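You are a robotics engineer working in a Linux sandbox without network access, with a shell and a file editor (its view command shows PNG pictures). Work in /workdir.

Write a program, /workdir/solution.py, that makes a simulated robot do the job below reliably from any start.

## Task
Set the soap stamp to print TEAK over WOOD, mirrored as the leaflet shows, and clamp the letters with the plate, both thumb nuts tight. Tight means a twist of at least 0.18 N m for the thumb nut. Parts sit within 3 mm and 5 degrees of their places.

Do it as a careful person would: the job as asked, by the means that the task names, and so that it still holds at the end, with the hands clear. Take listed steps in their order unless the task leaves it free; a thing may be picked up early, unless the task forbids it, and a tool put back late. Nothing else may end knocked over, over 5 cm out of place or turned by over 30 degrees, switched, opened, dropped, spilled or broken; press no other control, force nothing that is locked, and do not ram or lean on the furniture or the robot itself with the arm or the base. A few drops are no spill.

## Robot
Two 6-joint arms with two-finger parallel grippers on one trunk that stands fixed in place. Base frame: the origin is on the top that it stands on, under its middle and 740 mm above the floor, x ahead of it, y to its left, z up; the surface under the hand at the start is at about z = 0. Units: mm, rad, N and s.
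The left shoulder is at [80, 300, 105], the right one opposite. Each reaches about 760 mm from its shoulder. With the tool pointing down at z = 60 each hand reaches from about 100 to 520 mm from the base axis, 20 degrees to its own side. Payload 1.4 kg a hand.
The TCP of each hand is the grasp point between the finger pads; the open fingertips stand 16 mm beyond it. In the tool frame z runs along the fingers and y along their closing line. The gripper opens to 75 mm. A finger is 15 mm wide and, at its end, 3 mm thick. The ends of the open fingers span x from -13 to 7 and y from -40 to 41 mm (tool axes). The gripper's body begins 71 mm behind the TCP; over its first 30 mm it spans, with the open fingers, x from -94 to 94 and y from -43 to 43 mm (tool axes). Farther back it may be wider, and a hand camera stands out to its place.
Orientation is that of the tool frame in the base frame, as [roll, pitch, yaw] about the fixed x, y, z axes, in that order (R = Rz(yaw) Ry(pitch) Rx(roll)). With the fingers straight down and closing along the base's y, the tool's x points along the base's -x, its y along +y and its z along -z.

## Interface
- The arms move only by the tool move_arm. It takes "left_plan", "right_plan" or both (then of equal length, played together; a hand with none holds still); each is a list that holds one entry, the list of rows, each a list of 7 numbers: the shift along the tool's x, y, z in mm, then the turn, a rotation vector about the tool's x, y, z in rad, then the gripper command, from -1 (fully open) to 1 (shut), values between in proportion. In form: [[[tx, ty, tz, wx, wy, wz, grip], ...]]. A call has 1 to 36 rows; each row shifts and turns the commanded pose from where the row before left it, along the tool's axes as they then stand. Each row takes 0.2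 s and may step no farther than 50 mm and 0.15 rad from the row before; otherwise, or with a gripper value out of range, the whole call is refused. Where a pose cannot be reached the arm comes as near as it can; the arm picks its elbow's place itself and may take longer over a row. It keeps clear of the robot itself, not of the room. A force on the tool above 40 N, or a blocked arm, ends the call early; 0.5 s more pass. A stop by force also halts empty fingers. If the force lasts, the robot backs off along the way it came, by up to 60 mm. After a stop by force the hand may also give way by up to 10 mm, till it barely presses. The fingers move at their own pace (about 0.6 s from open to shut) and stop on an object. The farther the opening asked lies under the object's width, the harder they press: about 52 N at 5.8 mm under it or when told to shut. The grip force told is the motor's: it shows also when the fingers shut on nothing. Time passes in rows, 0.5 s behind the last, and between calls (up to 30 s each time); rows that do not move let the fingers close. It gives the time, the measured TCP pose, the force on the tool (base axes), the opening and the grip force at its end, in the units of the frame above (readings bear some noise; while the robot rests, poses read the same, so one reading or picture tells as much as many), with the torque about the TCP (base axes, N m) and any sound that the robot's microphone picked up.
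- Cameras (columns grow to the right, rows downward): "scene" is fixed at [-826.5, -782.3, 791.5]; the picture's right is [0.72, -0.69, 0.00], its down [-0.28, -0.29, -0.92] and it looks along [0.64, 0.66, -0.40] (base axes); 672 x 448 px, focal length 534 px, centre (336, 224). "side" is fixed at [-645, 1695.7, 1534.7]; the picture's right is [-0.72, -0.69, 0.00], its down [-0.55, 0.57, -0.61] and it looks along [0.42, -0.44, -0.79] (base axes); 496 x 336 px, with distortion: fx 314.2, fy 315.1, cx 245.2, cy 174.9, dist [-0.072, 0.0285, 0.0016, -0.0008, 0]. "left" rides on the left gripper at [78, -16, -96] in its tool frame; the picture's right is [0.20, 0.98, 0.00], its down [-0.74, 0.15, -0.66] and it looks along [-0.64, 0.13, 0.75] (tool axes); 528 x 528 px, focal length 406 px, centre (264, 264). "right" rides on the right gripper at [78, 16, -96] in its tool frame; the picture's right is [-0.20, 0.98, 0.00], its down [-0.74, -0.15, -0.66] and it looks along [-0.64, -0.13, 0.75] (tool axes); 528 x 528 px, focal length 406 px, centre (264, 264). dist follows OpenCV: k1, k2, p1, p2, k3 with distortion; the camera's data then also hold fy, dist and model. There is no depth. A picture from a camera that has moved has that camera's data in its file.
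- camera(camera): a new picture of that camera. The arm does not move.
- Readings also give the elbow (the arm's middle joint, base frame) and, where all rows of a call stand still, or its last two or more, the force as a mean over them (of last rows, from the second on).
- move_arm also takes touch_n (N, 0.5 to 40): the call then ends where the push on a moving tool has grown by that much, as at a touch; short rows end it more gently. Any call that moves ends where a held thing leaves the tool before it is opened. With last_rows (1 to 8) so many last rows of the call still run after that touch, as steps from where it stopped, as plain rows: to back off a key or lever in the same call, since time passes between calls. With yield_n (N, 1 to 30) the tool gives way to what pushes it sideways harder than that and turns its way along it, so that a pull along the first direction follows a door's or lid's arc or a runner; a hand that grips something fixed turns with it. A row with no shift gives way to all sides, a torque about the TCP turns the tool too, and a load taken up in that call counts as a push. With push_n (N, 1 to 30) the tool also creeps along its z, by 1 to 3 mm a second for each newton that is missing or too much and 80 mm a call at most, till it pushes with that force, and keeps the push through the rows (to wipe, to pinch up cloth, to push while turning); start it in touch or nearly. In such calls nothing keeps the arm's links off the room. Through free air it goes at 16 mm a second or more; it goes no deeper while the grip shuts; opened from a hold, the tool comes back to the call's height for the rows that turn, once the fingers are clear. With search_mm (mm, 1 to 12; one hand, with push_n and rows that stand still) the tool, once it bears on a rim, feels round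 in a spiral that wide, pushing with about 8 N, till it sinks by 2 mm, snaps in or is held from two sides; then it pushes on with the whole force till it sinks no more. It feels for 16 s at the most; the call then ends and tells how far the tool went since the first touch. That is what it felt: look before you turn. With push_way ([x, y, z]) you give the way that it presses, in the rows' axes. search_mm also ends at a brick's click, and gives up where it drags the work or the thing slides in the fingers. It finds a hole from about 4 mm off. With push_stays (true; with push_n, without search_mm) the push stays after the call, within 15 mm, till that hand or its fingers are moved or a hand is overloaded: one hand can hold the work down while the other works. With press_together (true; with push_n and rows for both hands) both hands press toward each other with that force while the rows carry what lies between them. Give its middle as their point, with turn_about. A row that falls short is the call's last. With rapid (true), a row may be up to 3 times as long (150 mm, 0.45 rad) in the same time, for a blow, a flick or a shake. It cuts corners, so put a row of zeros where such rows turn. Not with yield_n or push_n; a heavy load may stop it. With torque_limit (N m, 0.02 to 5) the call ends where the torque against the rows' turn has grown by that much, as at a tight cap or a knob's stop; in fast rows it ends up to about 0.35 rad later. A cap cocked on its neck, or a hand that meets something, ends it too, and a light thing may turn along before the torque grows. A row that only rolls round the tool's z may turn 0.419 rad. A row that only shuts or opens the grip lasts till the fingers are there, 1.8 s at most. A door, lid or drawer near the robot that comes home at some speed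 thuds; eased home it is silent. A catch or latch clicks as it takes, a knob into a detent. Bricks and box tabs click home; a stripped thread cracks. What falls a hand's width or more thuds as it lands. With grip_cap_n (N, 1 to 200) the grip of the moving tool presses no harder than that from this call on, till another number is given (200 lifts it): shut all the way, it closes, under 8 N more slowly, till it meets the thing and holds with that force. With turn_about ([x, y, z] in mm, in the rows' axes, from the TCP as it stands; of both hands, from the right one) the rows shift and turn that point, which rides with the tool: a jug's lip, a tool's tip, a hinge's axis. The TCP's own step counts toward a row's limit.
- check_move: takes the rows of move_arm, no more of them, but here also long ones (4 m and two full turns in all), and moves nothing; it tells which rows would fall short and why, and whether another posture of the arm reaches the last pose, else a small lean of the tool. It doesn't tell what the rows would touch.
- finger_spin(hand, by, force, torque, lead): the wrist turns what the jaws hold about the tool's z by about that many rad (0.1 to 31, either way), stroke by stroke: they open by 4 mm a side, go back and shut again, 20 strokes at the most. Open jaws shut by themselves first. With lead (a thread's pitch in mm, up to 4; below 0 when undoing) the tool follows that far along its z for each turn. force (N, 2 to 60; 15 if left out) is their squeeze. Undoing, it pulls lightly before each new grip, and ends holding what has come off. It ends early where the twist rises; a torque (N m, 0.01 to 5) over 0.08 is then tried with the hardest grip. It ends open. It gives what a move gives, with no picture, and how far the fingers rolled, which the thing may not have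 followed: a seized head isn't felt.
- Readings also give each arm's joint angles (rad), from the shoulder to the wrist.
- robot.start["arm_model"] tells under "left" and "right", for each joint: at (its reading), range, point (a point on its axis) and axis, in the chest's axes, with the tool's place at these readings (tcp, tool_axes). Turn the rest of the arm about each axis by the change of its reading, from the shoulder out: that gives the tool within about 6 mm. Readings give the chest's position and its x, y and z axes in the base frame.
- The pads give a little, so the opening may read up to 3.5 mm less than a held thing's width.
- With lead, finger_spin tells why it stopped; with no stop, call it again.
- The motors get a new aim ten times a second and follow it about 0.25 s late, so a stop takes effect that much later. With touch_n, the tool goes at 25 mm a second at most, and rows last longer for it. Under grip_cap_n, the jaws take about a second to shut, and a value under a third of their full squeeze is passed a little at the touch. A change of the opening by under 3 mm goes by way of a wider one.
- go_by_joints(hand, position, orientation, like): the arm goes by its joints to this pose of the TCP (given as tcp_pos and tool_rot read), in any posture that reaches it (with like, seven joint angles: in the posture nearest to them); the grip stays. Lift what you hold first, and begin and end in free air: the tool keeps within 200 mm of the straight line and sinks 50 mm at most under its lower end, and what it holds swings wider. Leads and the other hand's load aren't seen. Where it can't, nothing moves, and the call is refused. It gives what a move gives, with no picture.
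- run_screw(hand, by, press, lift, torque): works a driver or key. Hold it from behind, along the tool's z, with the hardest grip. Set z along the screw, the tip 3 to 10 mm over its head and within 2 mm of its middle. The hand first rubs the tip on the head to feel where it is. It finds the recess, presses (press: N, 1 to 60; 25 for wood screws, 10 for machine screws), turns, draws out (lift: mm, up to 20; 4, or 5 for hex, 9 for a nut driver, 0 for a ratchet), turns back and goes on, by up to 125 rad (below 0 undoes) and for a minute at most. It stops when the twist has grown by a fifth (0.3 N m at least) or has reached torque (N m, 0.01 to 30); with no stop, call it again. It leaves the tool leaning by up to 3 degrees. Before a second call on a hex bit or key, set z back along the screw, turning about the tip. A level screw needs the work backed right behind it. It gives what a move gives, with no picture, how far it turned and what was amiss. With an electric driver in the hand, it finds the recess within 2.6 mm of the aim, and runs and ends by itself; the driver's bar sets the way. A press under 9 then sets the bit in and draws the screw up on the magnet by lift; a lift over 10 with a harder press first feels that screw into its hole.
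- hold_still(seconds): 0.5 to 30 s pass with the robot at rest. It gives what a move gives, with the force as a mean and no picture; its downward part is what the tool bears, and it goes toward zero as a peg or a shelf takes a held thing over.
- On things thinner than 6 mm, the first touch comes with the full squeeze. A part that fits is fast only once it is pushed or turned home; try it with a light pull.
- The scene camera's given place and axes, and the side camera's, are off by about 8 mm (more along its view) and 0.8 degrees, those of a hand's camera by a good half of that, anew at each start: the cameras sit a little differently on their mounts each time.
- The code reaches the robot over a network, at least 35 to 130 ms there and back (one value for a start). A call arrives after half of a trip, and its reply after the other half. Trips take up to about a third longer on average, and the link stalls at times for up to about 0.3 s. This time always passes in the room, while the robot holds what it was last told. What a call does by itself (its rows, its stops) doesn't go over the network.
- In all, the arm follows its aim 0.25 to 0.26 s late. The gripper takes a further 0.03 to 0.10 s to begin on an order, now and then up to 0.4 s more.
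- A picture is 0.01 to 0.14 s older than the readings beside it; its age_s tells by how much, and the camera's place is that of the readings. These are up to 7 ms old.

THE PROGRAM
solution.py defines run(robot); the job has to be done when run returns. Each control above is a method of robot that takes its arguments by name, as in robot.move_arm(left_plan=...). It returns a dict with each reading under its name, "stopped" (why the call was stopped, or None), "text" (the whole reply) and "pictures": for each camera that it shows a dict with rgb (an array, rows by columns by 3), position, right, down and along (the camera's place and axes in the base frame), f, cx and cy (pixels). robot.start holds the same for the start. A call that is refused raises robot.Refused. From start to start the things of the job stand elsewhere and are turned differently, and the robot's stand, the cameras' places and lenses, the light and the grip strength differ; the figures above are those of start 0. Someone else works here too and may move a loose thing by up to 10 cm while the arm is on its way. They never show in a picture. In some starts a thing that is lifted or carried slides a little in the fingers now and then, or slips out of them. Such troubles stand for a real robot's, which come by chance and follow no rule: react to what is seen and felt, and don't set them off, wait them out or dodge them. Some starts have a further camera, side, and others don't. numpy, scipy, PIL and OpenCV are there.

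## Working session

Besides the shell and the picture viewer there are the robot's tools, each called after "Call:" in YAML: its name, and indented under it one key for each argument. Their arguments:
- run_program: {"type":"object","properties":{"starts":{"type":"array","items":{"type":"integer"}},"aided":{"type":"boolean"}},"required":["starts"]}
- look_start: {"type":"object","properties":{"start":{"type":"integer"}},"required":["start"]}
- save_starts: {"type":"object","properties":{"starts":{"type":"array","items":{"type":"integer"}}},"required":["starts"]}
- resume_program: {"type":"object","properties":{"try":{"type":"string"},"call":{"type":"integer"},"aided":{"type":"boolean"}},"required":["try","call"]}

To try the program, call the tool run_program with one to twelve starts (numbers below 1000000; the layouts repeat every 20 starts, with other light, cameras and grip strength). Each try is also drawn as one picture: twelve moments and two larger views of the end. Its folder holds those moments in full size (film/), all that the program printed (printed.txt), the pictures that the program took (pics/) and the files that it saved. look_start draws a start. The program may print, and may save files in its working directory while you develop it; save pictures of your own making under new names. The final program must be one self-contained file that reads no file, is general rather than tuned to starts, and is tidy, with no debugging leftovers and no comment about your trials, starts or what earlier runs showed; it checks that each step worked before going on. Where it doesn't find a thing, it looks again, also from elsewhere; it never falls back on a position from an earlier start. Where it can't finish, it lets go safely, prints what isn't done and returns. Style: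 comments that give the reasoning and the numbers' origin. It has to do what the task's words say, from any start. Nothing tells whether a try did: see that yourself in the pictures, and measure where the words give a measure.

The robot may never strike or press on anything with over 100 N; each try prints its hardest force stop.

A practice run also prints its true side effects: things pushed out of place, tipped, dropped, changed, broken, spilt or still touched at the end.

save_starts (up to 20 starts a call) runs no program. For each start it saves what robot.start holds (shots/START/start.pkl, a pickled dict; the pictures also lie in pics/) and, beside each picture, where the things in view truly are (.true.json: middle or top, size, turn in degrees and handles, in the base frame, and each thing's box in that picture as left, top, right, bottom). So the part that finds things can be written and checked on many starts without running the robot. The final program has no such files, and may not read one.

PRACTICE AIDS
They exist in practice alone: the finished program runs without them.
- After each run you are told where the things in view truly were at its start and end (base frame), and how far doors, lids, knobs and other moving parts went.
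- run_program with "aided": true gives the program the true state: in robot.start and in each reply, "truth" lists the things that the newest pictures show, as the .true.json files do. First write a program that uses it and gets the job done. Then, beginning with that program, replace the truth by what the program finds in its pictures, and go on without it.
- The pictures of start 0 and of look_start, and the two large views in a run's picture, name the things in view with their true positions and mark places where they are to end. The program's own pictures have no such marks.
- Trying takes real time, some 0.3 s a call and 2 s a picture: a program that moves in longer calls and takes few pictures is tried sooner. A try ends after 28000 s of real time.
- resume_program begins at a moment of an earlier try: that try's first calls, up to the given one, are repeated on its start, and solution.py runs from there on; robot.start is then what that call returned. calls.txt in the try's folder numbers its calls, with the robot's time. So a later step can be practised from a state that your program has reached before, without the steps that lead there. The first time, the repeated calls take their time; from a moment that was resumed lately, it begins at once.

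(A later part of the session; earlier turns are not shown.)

```bash
cd /workdir; cat src/i_job.py
```

```text
# ----------------------------------------------------------------------------------------------
# Getting to know the bench, and taking and carrying things
# ----------------------------------------------------------------------------------------------

class Failure(Exception):
    """The job can't be finished."""


class Worker:
    """Both arms with their cameras: what every step of the job has in common."""

    def __init__(self, robot):
        self.robot, self.bench = robot, Bench()
        self.arms = [Arm(robot, side, self.bench) for side in ("right", "left")]
        self.holder_views = []      # arm, joint readings and fit of each calibration picture

    def go(self, arm, tool):
        for other in self.arms:
            if other is not arm:
                other.park()
        arm.travel(tool)

    # Calibration

    def survey(self):
        """Looks round from near the arms' bases, as the leaflet and the wall may stand anywhere farther out."""
        shots = []
        for arm in self.arms:
            own = [arm.shoot()]
            for place in ((25, 240, 160), (50, 240, 160), (75, 240, 160), (65, 130, 140), (35, 130, 140), (5, 130, 140)):
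                arm.travel(arm.facing(*place))
                own.append(arm.shoot())
            arm.hand, arm.open_shot = fit_fingers(own).frame, own[0]
            for shot in own:
                arm.place_camera(shot)
            # The fingers are of a neutral dark grey.
            fingers = cv2.erode(own[0].finger_mask(), np.ones((9, 9), np.uint8)) > 0
            arm.white = np.median([shot.raw[fingers].mean(0) for shot in own], axis=0)
            for shot in own:
                shot.balance(arm.white)
            shots += [(arm, shot) for shot in own]
        score, holder = search_flat([shot for _, shot in shots], HOLDER, HOLDER_TOP, (350, 0), 350)[0]
        if score < 0.4:
            raise Failure("the holder is not to be seen")
        # The stamp faces the one who sets it.
        self.bench.set_holder(holder if holder[:2, 1] @ holder[:2, 3] > 0 else holder @ pose(rotation=turn(np.pi * Z)))
        for arm in self.arms[::-1]:
            shots += [(arm, shot) for shot in self.view_holder(arm)]
        self.bench.things.append(Thing(PLATE, self.bench.on_rests))
        self.bench.search_anew()
        for arm, shot in shots:
            arm.place_camera(shot)
            self.bench.take_in(shot, shot.open_view())
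        dbg("survey", self)  #DBG

    def view_holder(self, arm):
        """Calibrates an arm on pictures of the holder from five unlike poses."""
        shots, poses, good = [], [], 0
        while good < 5 and len(poses) < 12:
            if self.face(self.bench.holder[:3, 3], poses, (15, 45), arms=[arm]) is None:
                continue
            shot = arm.shoot()
            shots.append(shot)
            guess = self.bench.holder
            if good < 2:
                guess = search_flat([shot], HOLDER, HOLDER_TOP, guess[:2, 3], 60)[0][1]
                guess = guess @ pose(rotation=turn(np.pi * Z * (guess[:3, 1] @ self.bench.holder[:3, 1] < 0)))
            fit = fit_shape(shot, HOLDER, shot.seen_from_here(guess), weights(10, 10, 15, 0.06, 0.06, 0.07), 25, restarts=12)
            dbg("fit", "calib", shot, HOLDER, fit)  #DBG
            if fit.share > 0.75 and fit.matched > 80:
                good += 1
                self.holder_views.append((arm, shot.joints, fit))
                self.calibrate()
        if good < 2:
            raise Failure(f"the {arm.side} hand's camera does not make out the holder")
        return shots

    def calibrate(self):
        """Finds the joints' offsets and the holder's place that agree best with all its pictures."""
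        spreads, usual = np.tile(ERROR_SPREADS, 2), np.tile(USUAL_ERRORS, 2)
        # Beside the fit's own error there is the play of the joints: 0.4 mm and 0.002 rad.
        play = np.diag(np.square([0.4] * 3 + [0.002] * 3))
        roots = [np.linalg.cholesky(np.linalg.inv(np.linalg.inv(fit.information + 1e-6 * np.eye(6)) + play)).T
                 for _, _, fit in self.holder_views]

        def misses(values):
            holder = lying_flat(*values[-3:-1], HOLDER_TOP, values[-1])
            errors = dict(zip(self.arms, values[:-3].reshape(2, -1)))
            return np.concatenate([(values[:-3] - usual) / spreads] + [
                root @ difference(fit.frame, arm.hand @ inverse(arm.tool_at(joints, errors[arm])) @ holder)
                for root, (arm, joints, fit) in zip(roots, self.holder_views)])

        start = np.r_[self.arms[0].errors, self.arms[1].errors, self.bench.holder[:2, 3], yaw_of(self.bench.holder)]
        values = least_squares(misses, start, loss="soft_l1", f_scale=2, x_scale=np.r_[spreads, 10, 10, 0.04], max_nfev=25).x
        for arm, errors in zip(self.arms, values[:-3].reshape(2, -1)):
            arm.errors = errors
        self.bench.set_holder(lying_flat(*values[-3:-1], HOLDER_TOP, values[-1]))
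        dbg("calib", self, misses(values))  #DBG

    # Looking

    def look(self, arm, target=None):
        """Takes a picture and brings the bench up to date. Returns whether it shows the target."""
        shot = arm.shoot()
        return self.bench.take_in(shot, self.view_past_load(arm, shot), target)

    @staticmethod
    def view_past_load(arm, shot):
        if arm.held is None:
            return shot.open_view()
        return shot.open_view([(shot.hand @ inverse(arm.grip), arm.held.shape)], 13)

    def face(self, point, earlier, slants, arms=None, **wishes):
        """Brings an open hand's camera before a point, and returns that arm, if any gets there.

        The pose is unlike the earlier ones, and is added to them.
        """
        for _ in range(3):
            arm, tool = choose_view(arms or self.arms, self.bench, point, earlier[-5:], slants, **wishes)
            if arm is None:
                break
            earlier.append(tool)
            try:
                self.go(arm, tool)
            except Setback:
                continue
            if arm.width < FULL_OPENING - 5:
                arm.set_opening(FULL_OPENING)
            return arm
        earlier.append(np.eye(4))
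        return None

    def look_at(self, thing):
        arm = self.face(thing.middle, thing.looks, (20, 32), normal=unit(thing.frame[:3, 2] + 0.3 * Z))
        return arm is not None and self.look(arm, thing)

    def search_further(self):
        """Looks at the nearest part of the bench that has not been searched. Returns whether there is any."""
        bench = self.bench
        cells = np.flatnonzero(~bench.searched)
        if len(cells):
            point = bench.cells[cells[np.linalg.norm(bench.cells[cells] - bench.last_loss, axis=1).argmin()]]
            arm = self.face(point, [], (20, 45), searching=True)
            if arm is not None:
                self.look(arm)
            # A part is at least as large as a cell, and the next search covers what this one skips.
            bench.searched |= np.linalg.norm(bench.cells - point, axis=1) < (35 if arm else 70)
        return len(cells) > 0

    def seek(self, shape, letter=None):
        """A loose thing of that shape and letter. Reads doubtful letters, then searches the bench."""
        for _ in range(2):
            while True:
                things = self.bench.loose(shape)
                fitting = [thing for thing in things if thing.known and thing.letter == letter]
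                if fitting:
                    # One that has fallen on the holder is in the way there.
                    return max(fitting, key=lambda thing: (self.bench.ground_at(thing.middle) > BOARD_TOP,
                                                           -len(thing.bad_grips), thing.upright, thing.worth))
                doubtful = [thing for thing in things if not thing.known]
                unread = [thing for thing in doubtful if len(thing.looks) < 3]
                # A block that lies with its letter turned away is stood up to be read.
                lying = [thing for thing in doubtful if not thing.upright and thing.worth > 0.002]
                if unread:
                    self.look_at(max(unread, key=lambda t: (t.letter == letter, -len(t.looks), t.worth)))
                elif lying:
                    return lying[0]
                elif not self.search_further():
                    break
            self.bench.search_anew()
        raise Failure(f"no {letter or 'thumb nut'} is to be found")

    # Taking and setting down

    def plan_for(self, thing, goal):
        plan = Planner(self.arms, self.bench, thing, goal).choose_grip()
        dbg("plan", thing, plan)  #DBG
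        if plan is None:
            self.look_at(thing)
            raise Setback("no hand can take it")
        return plan

    def take(self, thing, plan, letter=None):
        """Closes in on a thing, looking anew at each stage since it may be moved meanwhile, and lifts it."""
        arm, grip, opening = plan.arm, plan.skew @ plan.grip, plan.opening
        planned = thing.frame
        # Drawn back along its fingers, the hand has the thing in view however it is tilted.
        room, points = self.bench.obstacles(), hand_points(FULL_OPENING)
        lookouts = [planned @ grip @ pose(-back * Z) for back in (65, 50, 35)]
        lookouts = [tool for tool in lookouts if arm.margin(tool) > SAFE_MARGIN and crowding(room, points, tool, []) < 1]
        try:
            self.go(arm, (lookouts + [planned @ grip @ pose(-STRAIGHT * Z)])[0])
        except Setback:
            thing.bad_grips.append((arm.side, planned @ grip))
            raise
        for stage in range(4):
            if not self.look(arm, thing):
                thing.worth = 0.0
                if thing in self.bench.things:
                    thing.bad_grips.append((arm.side, planned @ grip))
                    if not self.look_at(thing) and len(thing.bad_grips) > 2 and thing in self.bench.things:
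                        self.bench.things.remove(thing)
                raise Setback("it is not where it was")
            change = difference(planned, thing.frame)
            dbg("take", thing, change)  #DBG
            if norm(change[:3]) > 25 or norm(change[3:]) > 0.3 or thing.known and thing.letter != letter:
                raise Setback("it lies otherwise than it seemed to")
            ready = drawn_back(thing.frame @ grip)
            if stage and norm(difference(arm.tool, ready)[:3]) < 5:
                break
            arm.order_opening(opening)
            arm.travel(ready, opening)
        goal = thing.frame @ grip
        if not np.isfinite(crowding(self.bench.obstacles(thing), hand_points(opening), goal, [], 0)):
            raise Setback("there is no room for the fingers")
        arm.glide(goal @ pose(-12 * Z), goal, pace=5)
        miss = difference(arm.tool, goal)
        if norm(miss[:3]) < 4:
            arm.set_opening(0)
        dbg("grip", arm, miss)  #DBG
        if not arm.closed_on(GRIPS[thing.shape].width):
            thing.bad_grips.append((arm.side, goal))
            self.let_go(arm, opening + 4)
            raise Setback("the fingers did not close on it")
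        arm.held = thing
        arm.grip = arm.first_grip = inverse(thing.frame @ plan.skew) @ arm.tool
        self.bench.things.remove(thing)
        arm.lift(12)
        self.check_hold(arm, arm.shoot())

    def check_hold(self, arm, shot):
        """Measures how the thing lies in the fingers, since it may slide there or slip out."""
        shape = arm.held.shape
        guess = shot.hand @ inverse(arm.grip)
        # Its like would be taken for a part of it, and the letters stand out of the plate's windows.
        view = shot.open_view([(shot.seen_from_here(thing.frame), thing.shape)
                               for thing in self.bench.things if thing.shape in (shape, BLOCK)])
        # The pads fix it along their closing line and against turning about any other line.
        to_tool = np.kron(np.eye(2), arm.grip[:3, :3].T)
        for loose, reach in ((1, 8), (5, 35)):
            trust = to_tool.T @ weights(1.5 * loose, 1.0, 1.0 * loose, 0.02, 0.03 * loose, 0.02) @ to_tool
            fit = fit_shape(shot, shape, guess, trust, reach, view, restarts=3 * loose)
            dbg("fit", "hold", shot, shape, fit, guess)  #DBG
            if (fit.share > 0.4 or fit.matched > 50) and not arm.dropped:
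                arm.grip = inverse(fit.frame) @ shot.hand
                return
        raise Setback("the thing is not seen in the fingers")

    def let_go(self, arm, opening):
        """Opens the fingers where they are and draws them back."""
        if arm.held is not None:
            arm.held.frame, arm.held.worth = arm.load, 0.002
            self.bench.things.append(arm.held)
            arm.held = None
        arm.set_opening(opening)
        back = drawn_back(arm.tool)
        arm.glide(back if arm.margin(back) > 0 else shifted(arm.tool, 10 * Z))

    def set_down(self, arm, goal):
        """Sets what the hand holds on a free spot, chosen with the next grip in mind."""
        thing = arm.held
        for _ in range(4):
            planner = Planner(self.arms, self.bench, thing, goal)
            tool = planner.choose_spot([(arm, arm.grip, 0.0)])[2]
            if tool is None:
                break
            ground = apply(tool @ inverse(arm.grip), thing.shape.corners)[:, 2].min()
            self.go(arm, shifted(tool, 15 * Z))
            shot = arm.shoot()
            grip = arm.grip
            self.check_hold(arm, shot)
            self.bench.take_in(shot, self.view_past_load(arm, shot))
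            free = crowding(self.bench.obstacles(), arm.outline(planner.grips.opening), shifted(tool, 8 * Z), [], 0)
            if norm(difference(grip, arm.grip)[3:]) < 0.1 and np.isfinite(free):
                # The arm gives about 0.6 mm for each newton, so it needs no stop on the force.
                corners = apply(tool @ inverse(arm.grip), thing.shape.corners)
                tool = shifted(tool, (ground - 4 - corners[:, 2].min()) * Z)
                arm.glide(shifted(tool, 12 * Z), tool, pace=3, pressing=True)
                dbg("down", arm, tool)  #DBG
                arm.glide(shifted(arm.tool, -0.5 * Z), pace=4, pressing=True)
                self.let_go(arm, planner.grips.opening + 4)
                if thing.frame[2, 2] > 0.9:     # from an edge of its sole it drops upright
                    thing.frame = lying_flat(*thing.frame[:2, 3], ground, yaw_of(thing.frame))
                thing.looks, thing.bad_grips = [], []
                return
        raise Failure("there is no free spot to set a part down")

    def fetch(self, shape, goal, letter=None):
        """Returns an arm that holds such a thing in a grip that can bring it to the goal."""
        for _ in range(5):
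            thing = self.seek(shape, letter)
            plan = self.plan_for(thing, goal)
            self.take(thing, plan, letter)
            if plan.direct and thing.known:
                return plan.arm
            self.set_down(plan.arm, goal)
        raise Setback("it does not come to lie well in the hand")

    def persist(self, step, goal, *arguments):
        """Tries a step till it works. After a setback the hands are emptied, so that it can begin anew."""
        for _ in range(8):
            try:
                for arm in self.arms:
                    self.empty(arm, goal)
                return step(goal, *arguments)
            except Setback as setback:
                trouble = setback
                dbg("note", "SETBACK", setback)  #DBG
        raise Failure(trouble)

    def empty(self, arm, goal):
        if arm.dropped:
            arm.held = None
            self.bench.search_anew(arm.tool[:3, 3])
        if arm.held is not None:
            self.set_down(arm, goal)

    def withdraw(self):
        """Lets go of anything still held, low over what is under it, and brings the hands clear."""
        for arm in self.arms:
            with contextlib.suppress(Setback):
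                if arm.held is not None and not arm.dropped:
                    lowest = apply(arm.load, arm.held.shape.corners)[:, 2].min()
                    lower = shifted(arm.tool, (self.bench.ground_at(arm.tool[:3, 3]) - lowest - 2) * Z)
                    arm.send(arm.rows_through([forward(arm.side, arm.joints_for(lower))], 5), touch_n=6)
                    self.let_go(arm, arm.width + 12)
            try:
                arm.park()
            except Setback:
                arm.held = None
                arm.lift(60)
```

```bash
cd /workdir; cat src/j_steps.py
```

```text
# ----------------------------------------------------------------------------------------------
# The steps of the leaflet
# ----------------------------------------------------------------------------------------------

class Pocket:
    """A letter's place in the holder. All its frames are given in the holder's frame.

    The arms come to rest up to 1.5 mm off, but a pocket leaves 0.4 mm on each side of a foot. So
    a block goes in leaning: its lowest corner is put well inside the pocket, and slid into the
    pocket's corner. It leans away from the letters that are set, and by no more than lets the
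    foot go all the way down.
    """

    LEAN = 7.5 * DEG
    # How far inside the corner is put: differently each time, as the same error would stop it again.
    INSIDES = np.array([(3, 3.8, 0), (3, 3.8, 0), (4, 5.3, 0), (2, 2.5, 0), (4, 3, 0), (2.5, 5.3, 0), (3, 3.8, 0)])

    def __init__(self, letter, x, y):
        self.letter, self.seat = letter, pose((x, y, -POCKET_DEPTH))
        self.outwards = np.array([-1, np.sign(y), 0])
        self.corner = np.array([x, y, 0]) + self.outwards * np.r_[POCKET_SIZE, 0] / 2
        self.foot_corner = self.outwards * (BODY, FOOT, 0) / 2
        self.halves = [0, np.pi] if letter == "O" else [0]
        self.block = None

    def leaning(self, inside, height, lean=LEAN):
        """A block's frame with its lowest corner so far inside the pocket's corner, at that height."""
        return (pose(self.corner - inside * self.outwards + height * Z, turn(lean * np.cross(Z, self.outwards)))
                @ pose(-self.foot_corner))

    def shows_letter(self, shot, holder):
        """Whether the picture has the letter where it belongs; None if it can't tell.

        Seen from over 24 degrees aside, a block that has not sunk in shows its letter 3 mm off.
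        There a letter matches by 0.55 at most, and in its right place by 0.7 or more.
        """
        frame = shot.seen_from_here(holder @ self.seat)
        scores = read_letter(shot, frame, shot.open_view())
        if not scores.any() or not np.cos(56 * DEG) < unit(inverse(frame)[:3, 3] - BODY_TOP * Z)[2] < np.cos(24 * DEG):
            return None
        dbg("note", "   letter", self.letter, scores[LETTERS.index(self.letter), 0], scores.max())  #DBG
        return bool(scores[LETTERS.index(self.letter), 0] > max(0.65, scores.max() - 0.04))


class Guesses:
    """How far a part must lie from where it was seen to belong (x, y, yaw), learnt from each try."""

    def __init__(self, *spreads):
        draws = np.random.default_rng(0).normal(size=(3000, 3)) * 1.8
        self.offsets, self.odds = draws * spreads, np.exp(-np.sqrt(1 + (draws ** 2).sum(1)) * 1.5)

    def learn(self, offset, play, passed):
        near = np.exp(-0.5 * (((self.offsets - offset) / play) ** 2).sum(1))
        self.odds *= 0.02 + near if passed else 1 - 0.85 * near

    @property
    def best(self):
        return self.offsets[self.odds.argmax()]


class Job(Worker):
    """Each step takes the goal of its part first, and raises Setback unless it has checked its work."""

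    def __init__(self, robot):
        super().__init__(robot)
        self.pockets = [Pocket(*slot) for slot in SLOTS]

    def see_holder(self, arm, shot):
        """The holder's frame as this picture has it, with the arm's present error in it; or None."""
        covering = [(shot.seen_from_here(thing.frame), thing.shape) for thing in self.bench.things]
        covering += [(shot.hand @ inverse(arm.grip), arm.held.shape)] if arm.held else []
        guess = shot.seen_from_here(self.bench.holder)
        fit = fit_shape(shot, HOLDER, guess, weights(2, 2, 2, 0.012, 0.012, 0.012), 14, shot.open_view(covering), restarts=6)
        dbg("fit", "holder", shot, HOLDER, fit, guess)  #DBG
        return shot.camera @ fit.frame if fit.share > 0.55 and fit.matched > 24 else None

    def hover(self, arm, goal):
        """Brings the part over its goal. Returns which of the goal's frames, and the holder as seen from there."""
        choice = goal.costs(arm, self.bench.obstacles(), arm.grip[None])[1][0]
        self.go(arm, goal.ways[-1](goal.frames[choice] @ arm.grip))
        shot = arm.shoot()
        self.check_hold(arm, shot)
        if arm.slid:
            raise Setback("it has slid too far in the fingers")
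        holder = self.see_holder(arm, shot)
        return choice, self.bench.holder if holder is None else holder

    def leave_in_place(self, arm, opening, frame):
        thing = arm.held
        arm.relax()
        self.let_go(arm, opening)
        thing.frame, thing.in_place = self.bench.holder @ frame, True
        return thing

    def views_of_holder(self, point, first=None):
        """Pictures of a place on the holder from unlike poses, each with the holder's frame in it."""
        poses = []
        for arm in [first] * (first is not None) + [None] * 4:
            arm = arm or self.face(apply(self.bench.holder, point), poses, (32, 46))
            if arm is not None:
                shot = arm.shoot()
                holder = self.see_holder(arm, shot)
                if holder is not None:
                    yield shot, holder

    # The letters

    def letter_goal(self, pocket):
        holder = self.bench.holder
        # The block comes down beside its pocket, on the side where no letter stands yet.
        ways = [moved_by(holder[:3, :3] @ (pocket.outwards * (-2.7, -3.8, 0) + 4 * Z)), moved_by(15 * Z - 5 * holder[:3, 0])]
        return Goal([spun(holder @ pocket.leaning(0, -5), half) for half in pocket.halves], ways, BODY + 7, 26 * DEG)

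    def set_letter(self, goal, pocket):
        if pocket.block is None:
            arm = self.fetch(BLOCK, goal, pocket.letter)
            for inside in pocket.INSIDES:
                choice, holder = self.hover(arm, goal)
                if self.insert(arm, pocket, holder, pocket.halves[choice], inside):
                    break
                arm.lift(12)
            else:
                raise Setback("it does not go into its pocket")
            pocket.block = self.leave_in_place(arm, goal.opening, pocket.seat)
            arm.lift(30)
            self.check_letters([pocket], arm)
        if pocket.block is None:
            raise Setback("it does not stand right in its pocket")

    def insert(self, arm, pocket, holder, half, inside):
        """Feels the block's foot into its pocket. Returns whether it has sunk in."""

        def tool(*place):
            return spun(holder @ pocket.leaning(*place), half) @ arm.grip

        def corner():
            return apply(inverse(holder) @ spun(arm.load, half), pocket.foot_corner)

        def tell(what):  #DBG
            dbg("note", "   ", what, (corner() - pocket.corner) * (-pocket.outwards + Z), "f", holder[:3, :3].T @ arm.force)  #DBG

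        arm.glide(tool(inside, 4), pace=5)
        tell("over")  #DBG
        # The sole meets the pocket's far rims when its corner is 2 mm deep.
        arm.glide(tool(inside, -6), pace=2.5, pressing=True)
        tell("touch")  #DBG
        touch = corner()[2]
        for beyond in (3.5, 5):
            # Pressed hard while it slides, the block would turn in the fingers.
            arm.glide(tool(inside / 2, touch - 0.2), tool(-beyond, touch - 1.2), pace=1.5, pressing=True)
            tell("slid")  #DBG
            arm.glide(tool(0.5 - beyond, touch - 4), tool(-1, touch - 9, pocket.LEAN / 3), pace=1.5, pressing=True)
            tell("down")  #DBG
            if corner()[2] < min(touch - 3.5, -4) or corner()[2] < -7:
                return True
            arm.glide(tool(inside / 2, touch + 0.5), pace=2, pressing=True)
        return False

    def check_letters(self, pockets, arm=None):
        """Looks till each letter is seen in its place. One that twice plainly isn't counts as loose again."""
        seen = set()
        for pocket in pockets:
            views, misses = self.views_of_holder(apply(pocket.seat, BODY_TOP * Z), arm), 0
            while pocket not in seen and (view := next(views, None)):
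                verdicts = {other: other.shows_letter(*view) for other in pockets if other not in seen}
                seen.update(filter(verdicts.get, verdicts))
                misses += verdicts[pocket] is False
            if pocket not in seen and misses > 1:
                self.bench.things.remove(pocket.block)
                pocket.block = None
                self.bench.search_anew(apply(self.bench.holder, pocket.seat[:3, 3]))

    # The plate

    def plate_goal(self):
        # The fingertips stand 2.5 mm under the plate, and so meet the holder first.
        return Goal([spun(shifted(self.bench.holder, 5 * Z), half) for half in (0, np.pi)], [moved_by(35 * Z)],
                    PLATE_SIZE[1] + 8, 20 * DEG)

    def set_plate(self, goal):
        plate = self.seek(PLATE)
        plan = self.plan_for(plate, goal)
        arm, grip = plan.arm, plan.grip
        # The plate will hide the holder. So the hand first looks at it from where it is to come back to.
        half = (0, np.pi)[arm.margin(np.array(goal.frames) @ grip).argmax()]
        self.go(arm, arm.tool_at(arm.raised(arm.joints_for(spun(self.bench.holder, half) @ grip), arm.outline(), 90)[-1]))
        arm.set_opening(FULL_OPENING)
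        holder = self.see_holder(arm, arm.shoot())
        holder = spun(self.bench.holder if holder is None else holder, half)
        self.take(plate, plan)
        self.go(arm, shifted(holder, 36 * Z) @ arm.grip)
        self.feel_down(arm, lying_flat(*holder[:3, 3], yaw_of(holder)))
        self.leave_in_place(arm, goal.opening, pose(PLATE_SEAT * Z))
        arm.lift(40)
        for shot, holder in self.views_of_holder(np.zeros(3), arm):
            seat = shot.seen_from_here(shifted(holder, PLATE_SEAT * Z))
            view = shot.open_view([(shot.seen_from_here(thing.frame), BLOCK) for thing in self.bench.all(BLOCK)])
            fit = fit_shape(shot, PLATE, seat, weights(1, 1, 4, 0.03, 0.03, 0.01), 8, view, restarts=4)
            dbg("fit", "seated", shot, PLATE, fit, seat)  #DBG
            # Caught on a stud or on the letters, an end of it would be 14 mm higher.
            if fit.share > 0.55 and np.abs(apply(inverse(seat) @ fit.frame, PLATE.corners) - PLATE.corners).max() < 3.5:
                return
        plate.in_place = False
        raise Setback("it does not lie flat on the letters' feet")

    def feel_down(self, arm, holder):
        """Lowers the plate over the letters and then the studs, by steps of 3 mm: about 6 N at most.

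        Where it doesn't sink, it is lifted a little and tried at the likeliest place that is left.
        """
        guesses, passed, offset = Guesses(0.8, 0.8, 0.25 * DEG), False, np.zeros(3)
        over_letters, over_studs = np.array([1.2, 0.65, 0.8 * DEG]), np.array([0.55, 0.55, 0.35 * DEG])

        def measure():
            there = inverse(holder) @ arm.load
            return np.r_[there[:2, 3], yaw_of(there)], there[2, 3] + abs(there[2, 0]) * STUD_X

        def tool(offset, height):
            return holder @ lying_flat(*offset[:2], height, offset[2]) @ arm.grip

        self.check_hold(arm, arm.shoot())
        arm.glide(tool(offset, 29.5), pace=3)
        for _ in range(60):
            _, before = measure()
            arm.glide(tool(offset, apply(inverse(holder), arm.load[:3, 3])[2] - 3), pace=2, pressing=True)
            if before < STUD_TOP + 3:       # where only one end bears, the plate tips in the fingers
                self.check_hold(arm, arm.shoot())
            at, height = measure()
            dbg("note", "   feel", at * (1, 1, 1 / DEG), height, "f", holder[:3, :3].T @ arm.force)  #DBG
            if height < 8:
                arm.glide(tool(at, 2), pace=2, pressing=True)
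                return
            if not passed and height < 21:
                passed = True
                guesses.learn(at, over_letters, True)
                offset = guesses.best
            if before - height < 1.2:
                guesses.learn(at, over_studs if passed else over_letters, False)
                offset = guesses.best
                arm.glide(tool(at, height + 1.8), tool(offset, height + 1.8), tool(offset, height + 0.8), pace=2, pressing=True)
        arm.glide(tool(at, 36), pace=3)
        raise Setback("it does not go down over the letters and studs")

    # The thumb nuts

    def nut_goal(self, side):
        top = self.bench.holder @ pose((side * STUD_X, 0, STUD_TOP))
        # Only from beyond the holder's end does the camera see that end past the plate.
        return Goal([spun(top, flat * FLAT) for flat in range(12)], [moved_by(22 * Z)], NUT_OPENING, 4 * DEG,
                    camera_side=side * self.bench.holder[:3, 0])

    def set_nut(self, goal, side):
        arm = self.fetch(NUT, goal)
        for spread in (0.6, 0.9, 1.3):
            choice, holder = self.hover(arm, goal)
            top = lying_flat(*apply(holder, (side * STUD_X, 0, STUD_TOP)), yaw_of(goal.frames[choice]))
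            if self.find_stud(arm, top, Guesses(spread, spread, 0)):
                break
            arm.lift(10)
        else:
            raise Setback("it does not find the stud")
        turned = self.wind(arm, NUT_TURNS * 1.5)
        # Tight over 2.5 mm too early, it is cocked on the thread; never tight, it has not taken hold.
        if not NUT_TURNS - 5 * np.pi < turned < NUT_TURNS * 1.5:
            self.wind(arm, -min(turned, NUT_TURNS) - np.pi)
            arm.lift(12)
            raise Setback("it does not run down the thread")
        self.leave_in_place(arm, NUT_OPENING, pose((side * STUD_X, 0, PLATE_SEAT + PLATE_SIZE[2])))

    @staticmethod
    def find_stud(arm, top, guesses):
        """Taps the nut on the stud's end till it sinks on, which is by 2 mm. Dragged, it would turn in the fingers."""

        def tap(offset, depth):
            here = apply(inverse(top), arm.load[:3, 3])
            clear = max(here[2], depth + 6)
            arm.glide(*[top @ pose(point) @ arm.grip for point in ((*here[:2], clear), (*offset, clear))], pace=3)
            arm.glide(top @ pose((*offset, depth)) @ arm.grip, pace=2, pressing=True)
            return apply(inverse(top), arm.load[:3, 3])

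        # Well off the middle the collar surely lands on the stud, which tells the height of its end.
        touches = [tap((4.5, 0), -4.5)[2]]
        for _ in range(22):
            at = tap(guesses.best[:2], max(touches[-3:]) - 3.6)
            dbg("note", "   stud", touches[-1], at, "f", arm.force)  #DBG
            if at[2] < np.median(touches[-3:]) - 1.25:
                return True
            touches.append(at[2])
            guesses.learn(np.r_[at[:2], 0], np.array([0.5, 0.5, 1]), False)
        return False

    def wind(self, arm, angle):
        """Turns the nut stroke by stroke, by that angle (clockwise) or till it is tight. Returns how far."""
        axis, start, sense = arm.load[:3, 3], arm.tool, np.sign(angle)

        def tool(spin, sink=0.0):
            return shifted(turn_about(axis, -sense * spin * Z) @ start, -sink * Z)

        def stroke(end, pressed, pace, torque):
            sink = sense * min(turned, NUT_TURNS) * THREAD / (2 * np.pi) + pressed
            spins = np.linspace(at, end, 2 + int(abs(end - at) / 0.1))[1:]
            return arm.glide(*[tool(spin, sink) for spin in spins], pace=pace, pressing=True, torque_limit=torque)

        # A stroke goes as far round as the wrist gets, and ends where the fingers will meet two flats again.
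        room, points = self.bench.obstacles(), hand_points(NUT_OPENING)
        first, last = (way * FLAT * len(list(itertools.takewhile(
            lambda there: np.isfinite(strain(arm, there, []) + crowding(room, points, there, [], 0)),
            [tool(way * flats * FLAT) for flats in range(1, 8)]))) for way in (-1, 1))
        at, turned = 0.0, 0.0
        for _ in range(80):
            if at > last - 0.05:
                arm.set_opening(NUT_OPENING)
                stroke(first, 0, 42, 2)
                arm.set_opening(0)
                at = first
                if not arm.closed_on(NUT_WIDTH):
                    arm.held = None
                    self.let_go(arm, NUT_OPENING)
                    self.bench.search_anew(axis)
                    raise Setback("the nut has fallen off the stud")
            # Till the thread has taken hold, the nut is pressed down. The hand stops a quarter of a
            # second late, so the last turn is made slowly.
            slow = sense > 0 and turned > NUT_TURNS - 0.9
            end = last if slow or sense < 0 else min(last, at + NUT_TURNS - 0.6 - turned)
            stopped = stroke(end, 2 * (sense > 0 and turned < 5), 18 if slow else 42, TIGHT if sense > 0 else 1.5)
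            tight = stopped and sense > 0 and self.stands_twist(arm)
            now = min(np.linspace(at, end, 300), key=lambda spin: norm(difference(tool(spin), arm.tool)[3:]))
            at, turned = now, turned + now - at
            dbg("note", "   stroke", turned, stopped, arm.width, arm.torque)  #DBG
            if tight or turned > abs(angle):
                return turned
        raise Failure("a thumb nut does not turn")

    @staticmethod
    def stands_twist(arm):
        """Whether the nut holds the wrist back by 2 degrees, which takes 0.24 N m. Turning freely it trails by under 1."""
        arm.aim = arm.reading       # after a stop on the torque, that is the command
        arm.send([[0, 0, 0, 0, 0, DEG, arm.order]] * 4 + [[0] * 6 + [arm.order]] * 2, pressing=True)
        dbg("note", "   twist", difference(arm.reading, arm.aim) * (1, 1, 1, 57.3, 57.3, 57.3), arm.torque, arm.force, arm.width)  #DBG
        return difference(arm.reading, arm.aim)[5] > 2 * DEG

    # The whole

    def steps(self):
        """Yields what is to be done next, as its name, method, goal and further arguments."""
        for _ in range(3):
            for pocket in self.pockets:
                if pocket.block is None:
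                    yield f"letter {pocket.letter}", self.set_letter, self.letter_goal(pocket), pocket
            dbg("state", self, "letters")  #DBG
            self.check_letters(self.pockets)
            if all(pocket.block for pocket in self.pockets):
                break
        else:
            raise Failure("the letters do not stay in their pockets")
        yield "plate", self.set_plate, self.plate_goal()
        dbg("state", self, "plate")  #DBG
        for side in (-1, 1):
            yield "thumb nut", self.set_nut, self.nut_goal(side), side


def run(robot):
    job = Job(robot)
    undone = [f"letter {letter}" for letter, _, _ in SLOTS] + ["plate", "thumb nut", "thumb nut"]
    try:
        job.survey()
        dbg("state", job, "survey")  #DBG
        for name, *step in job.steps():
            job.persist(*step)
            if name in undone:
                undone.remove(name)
    except (Failure, Setback) as trouble:
        print(f"Stopped, as {trouble}. Not done: {', '.join(undone)}.")
    job.withdraw()
```

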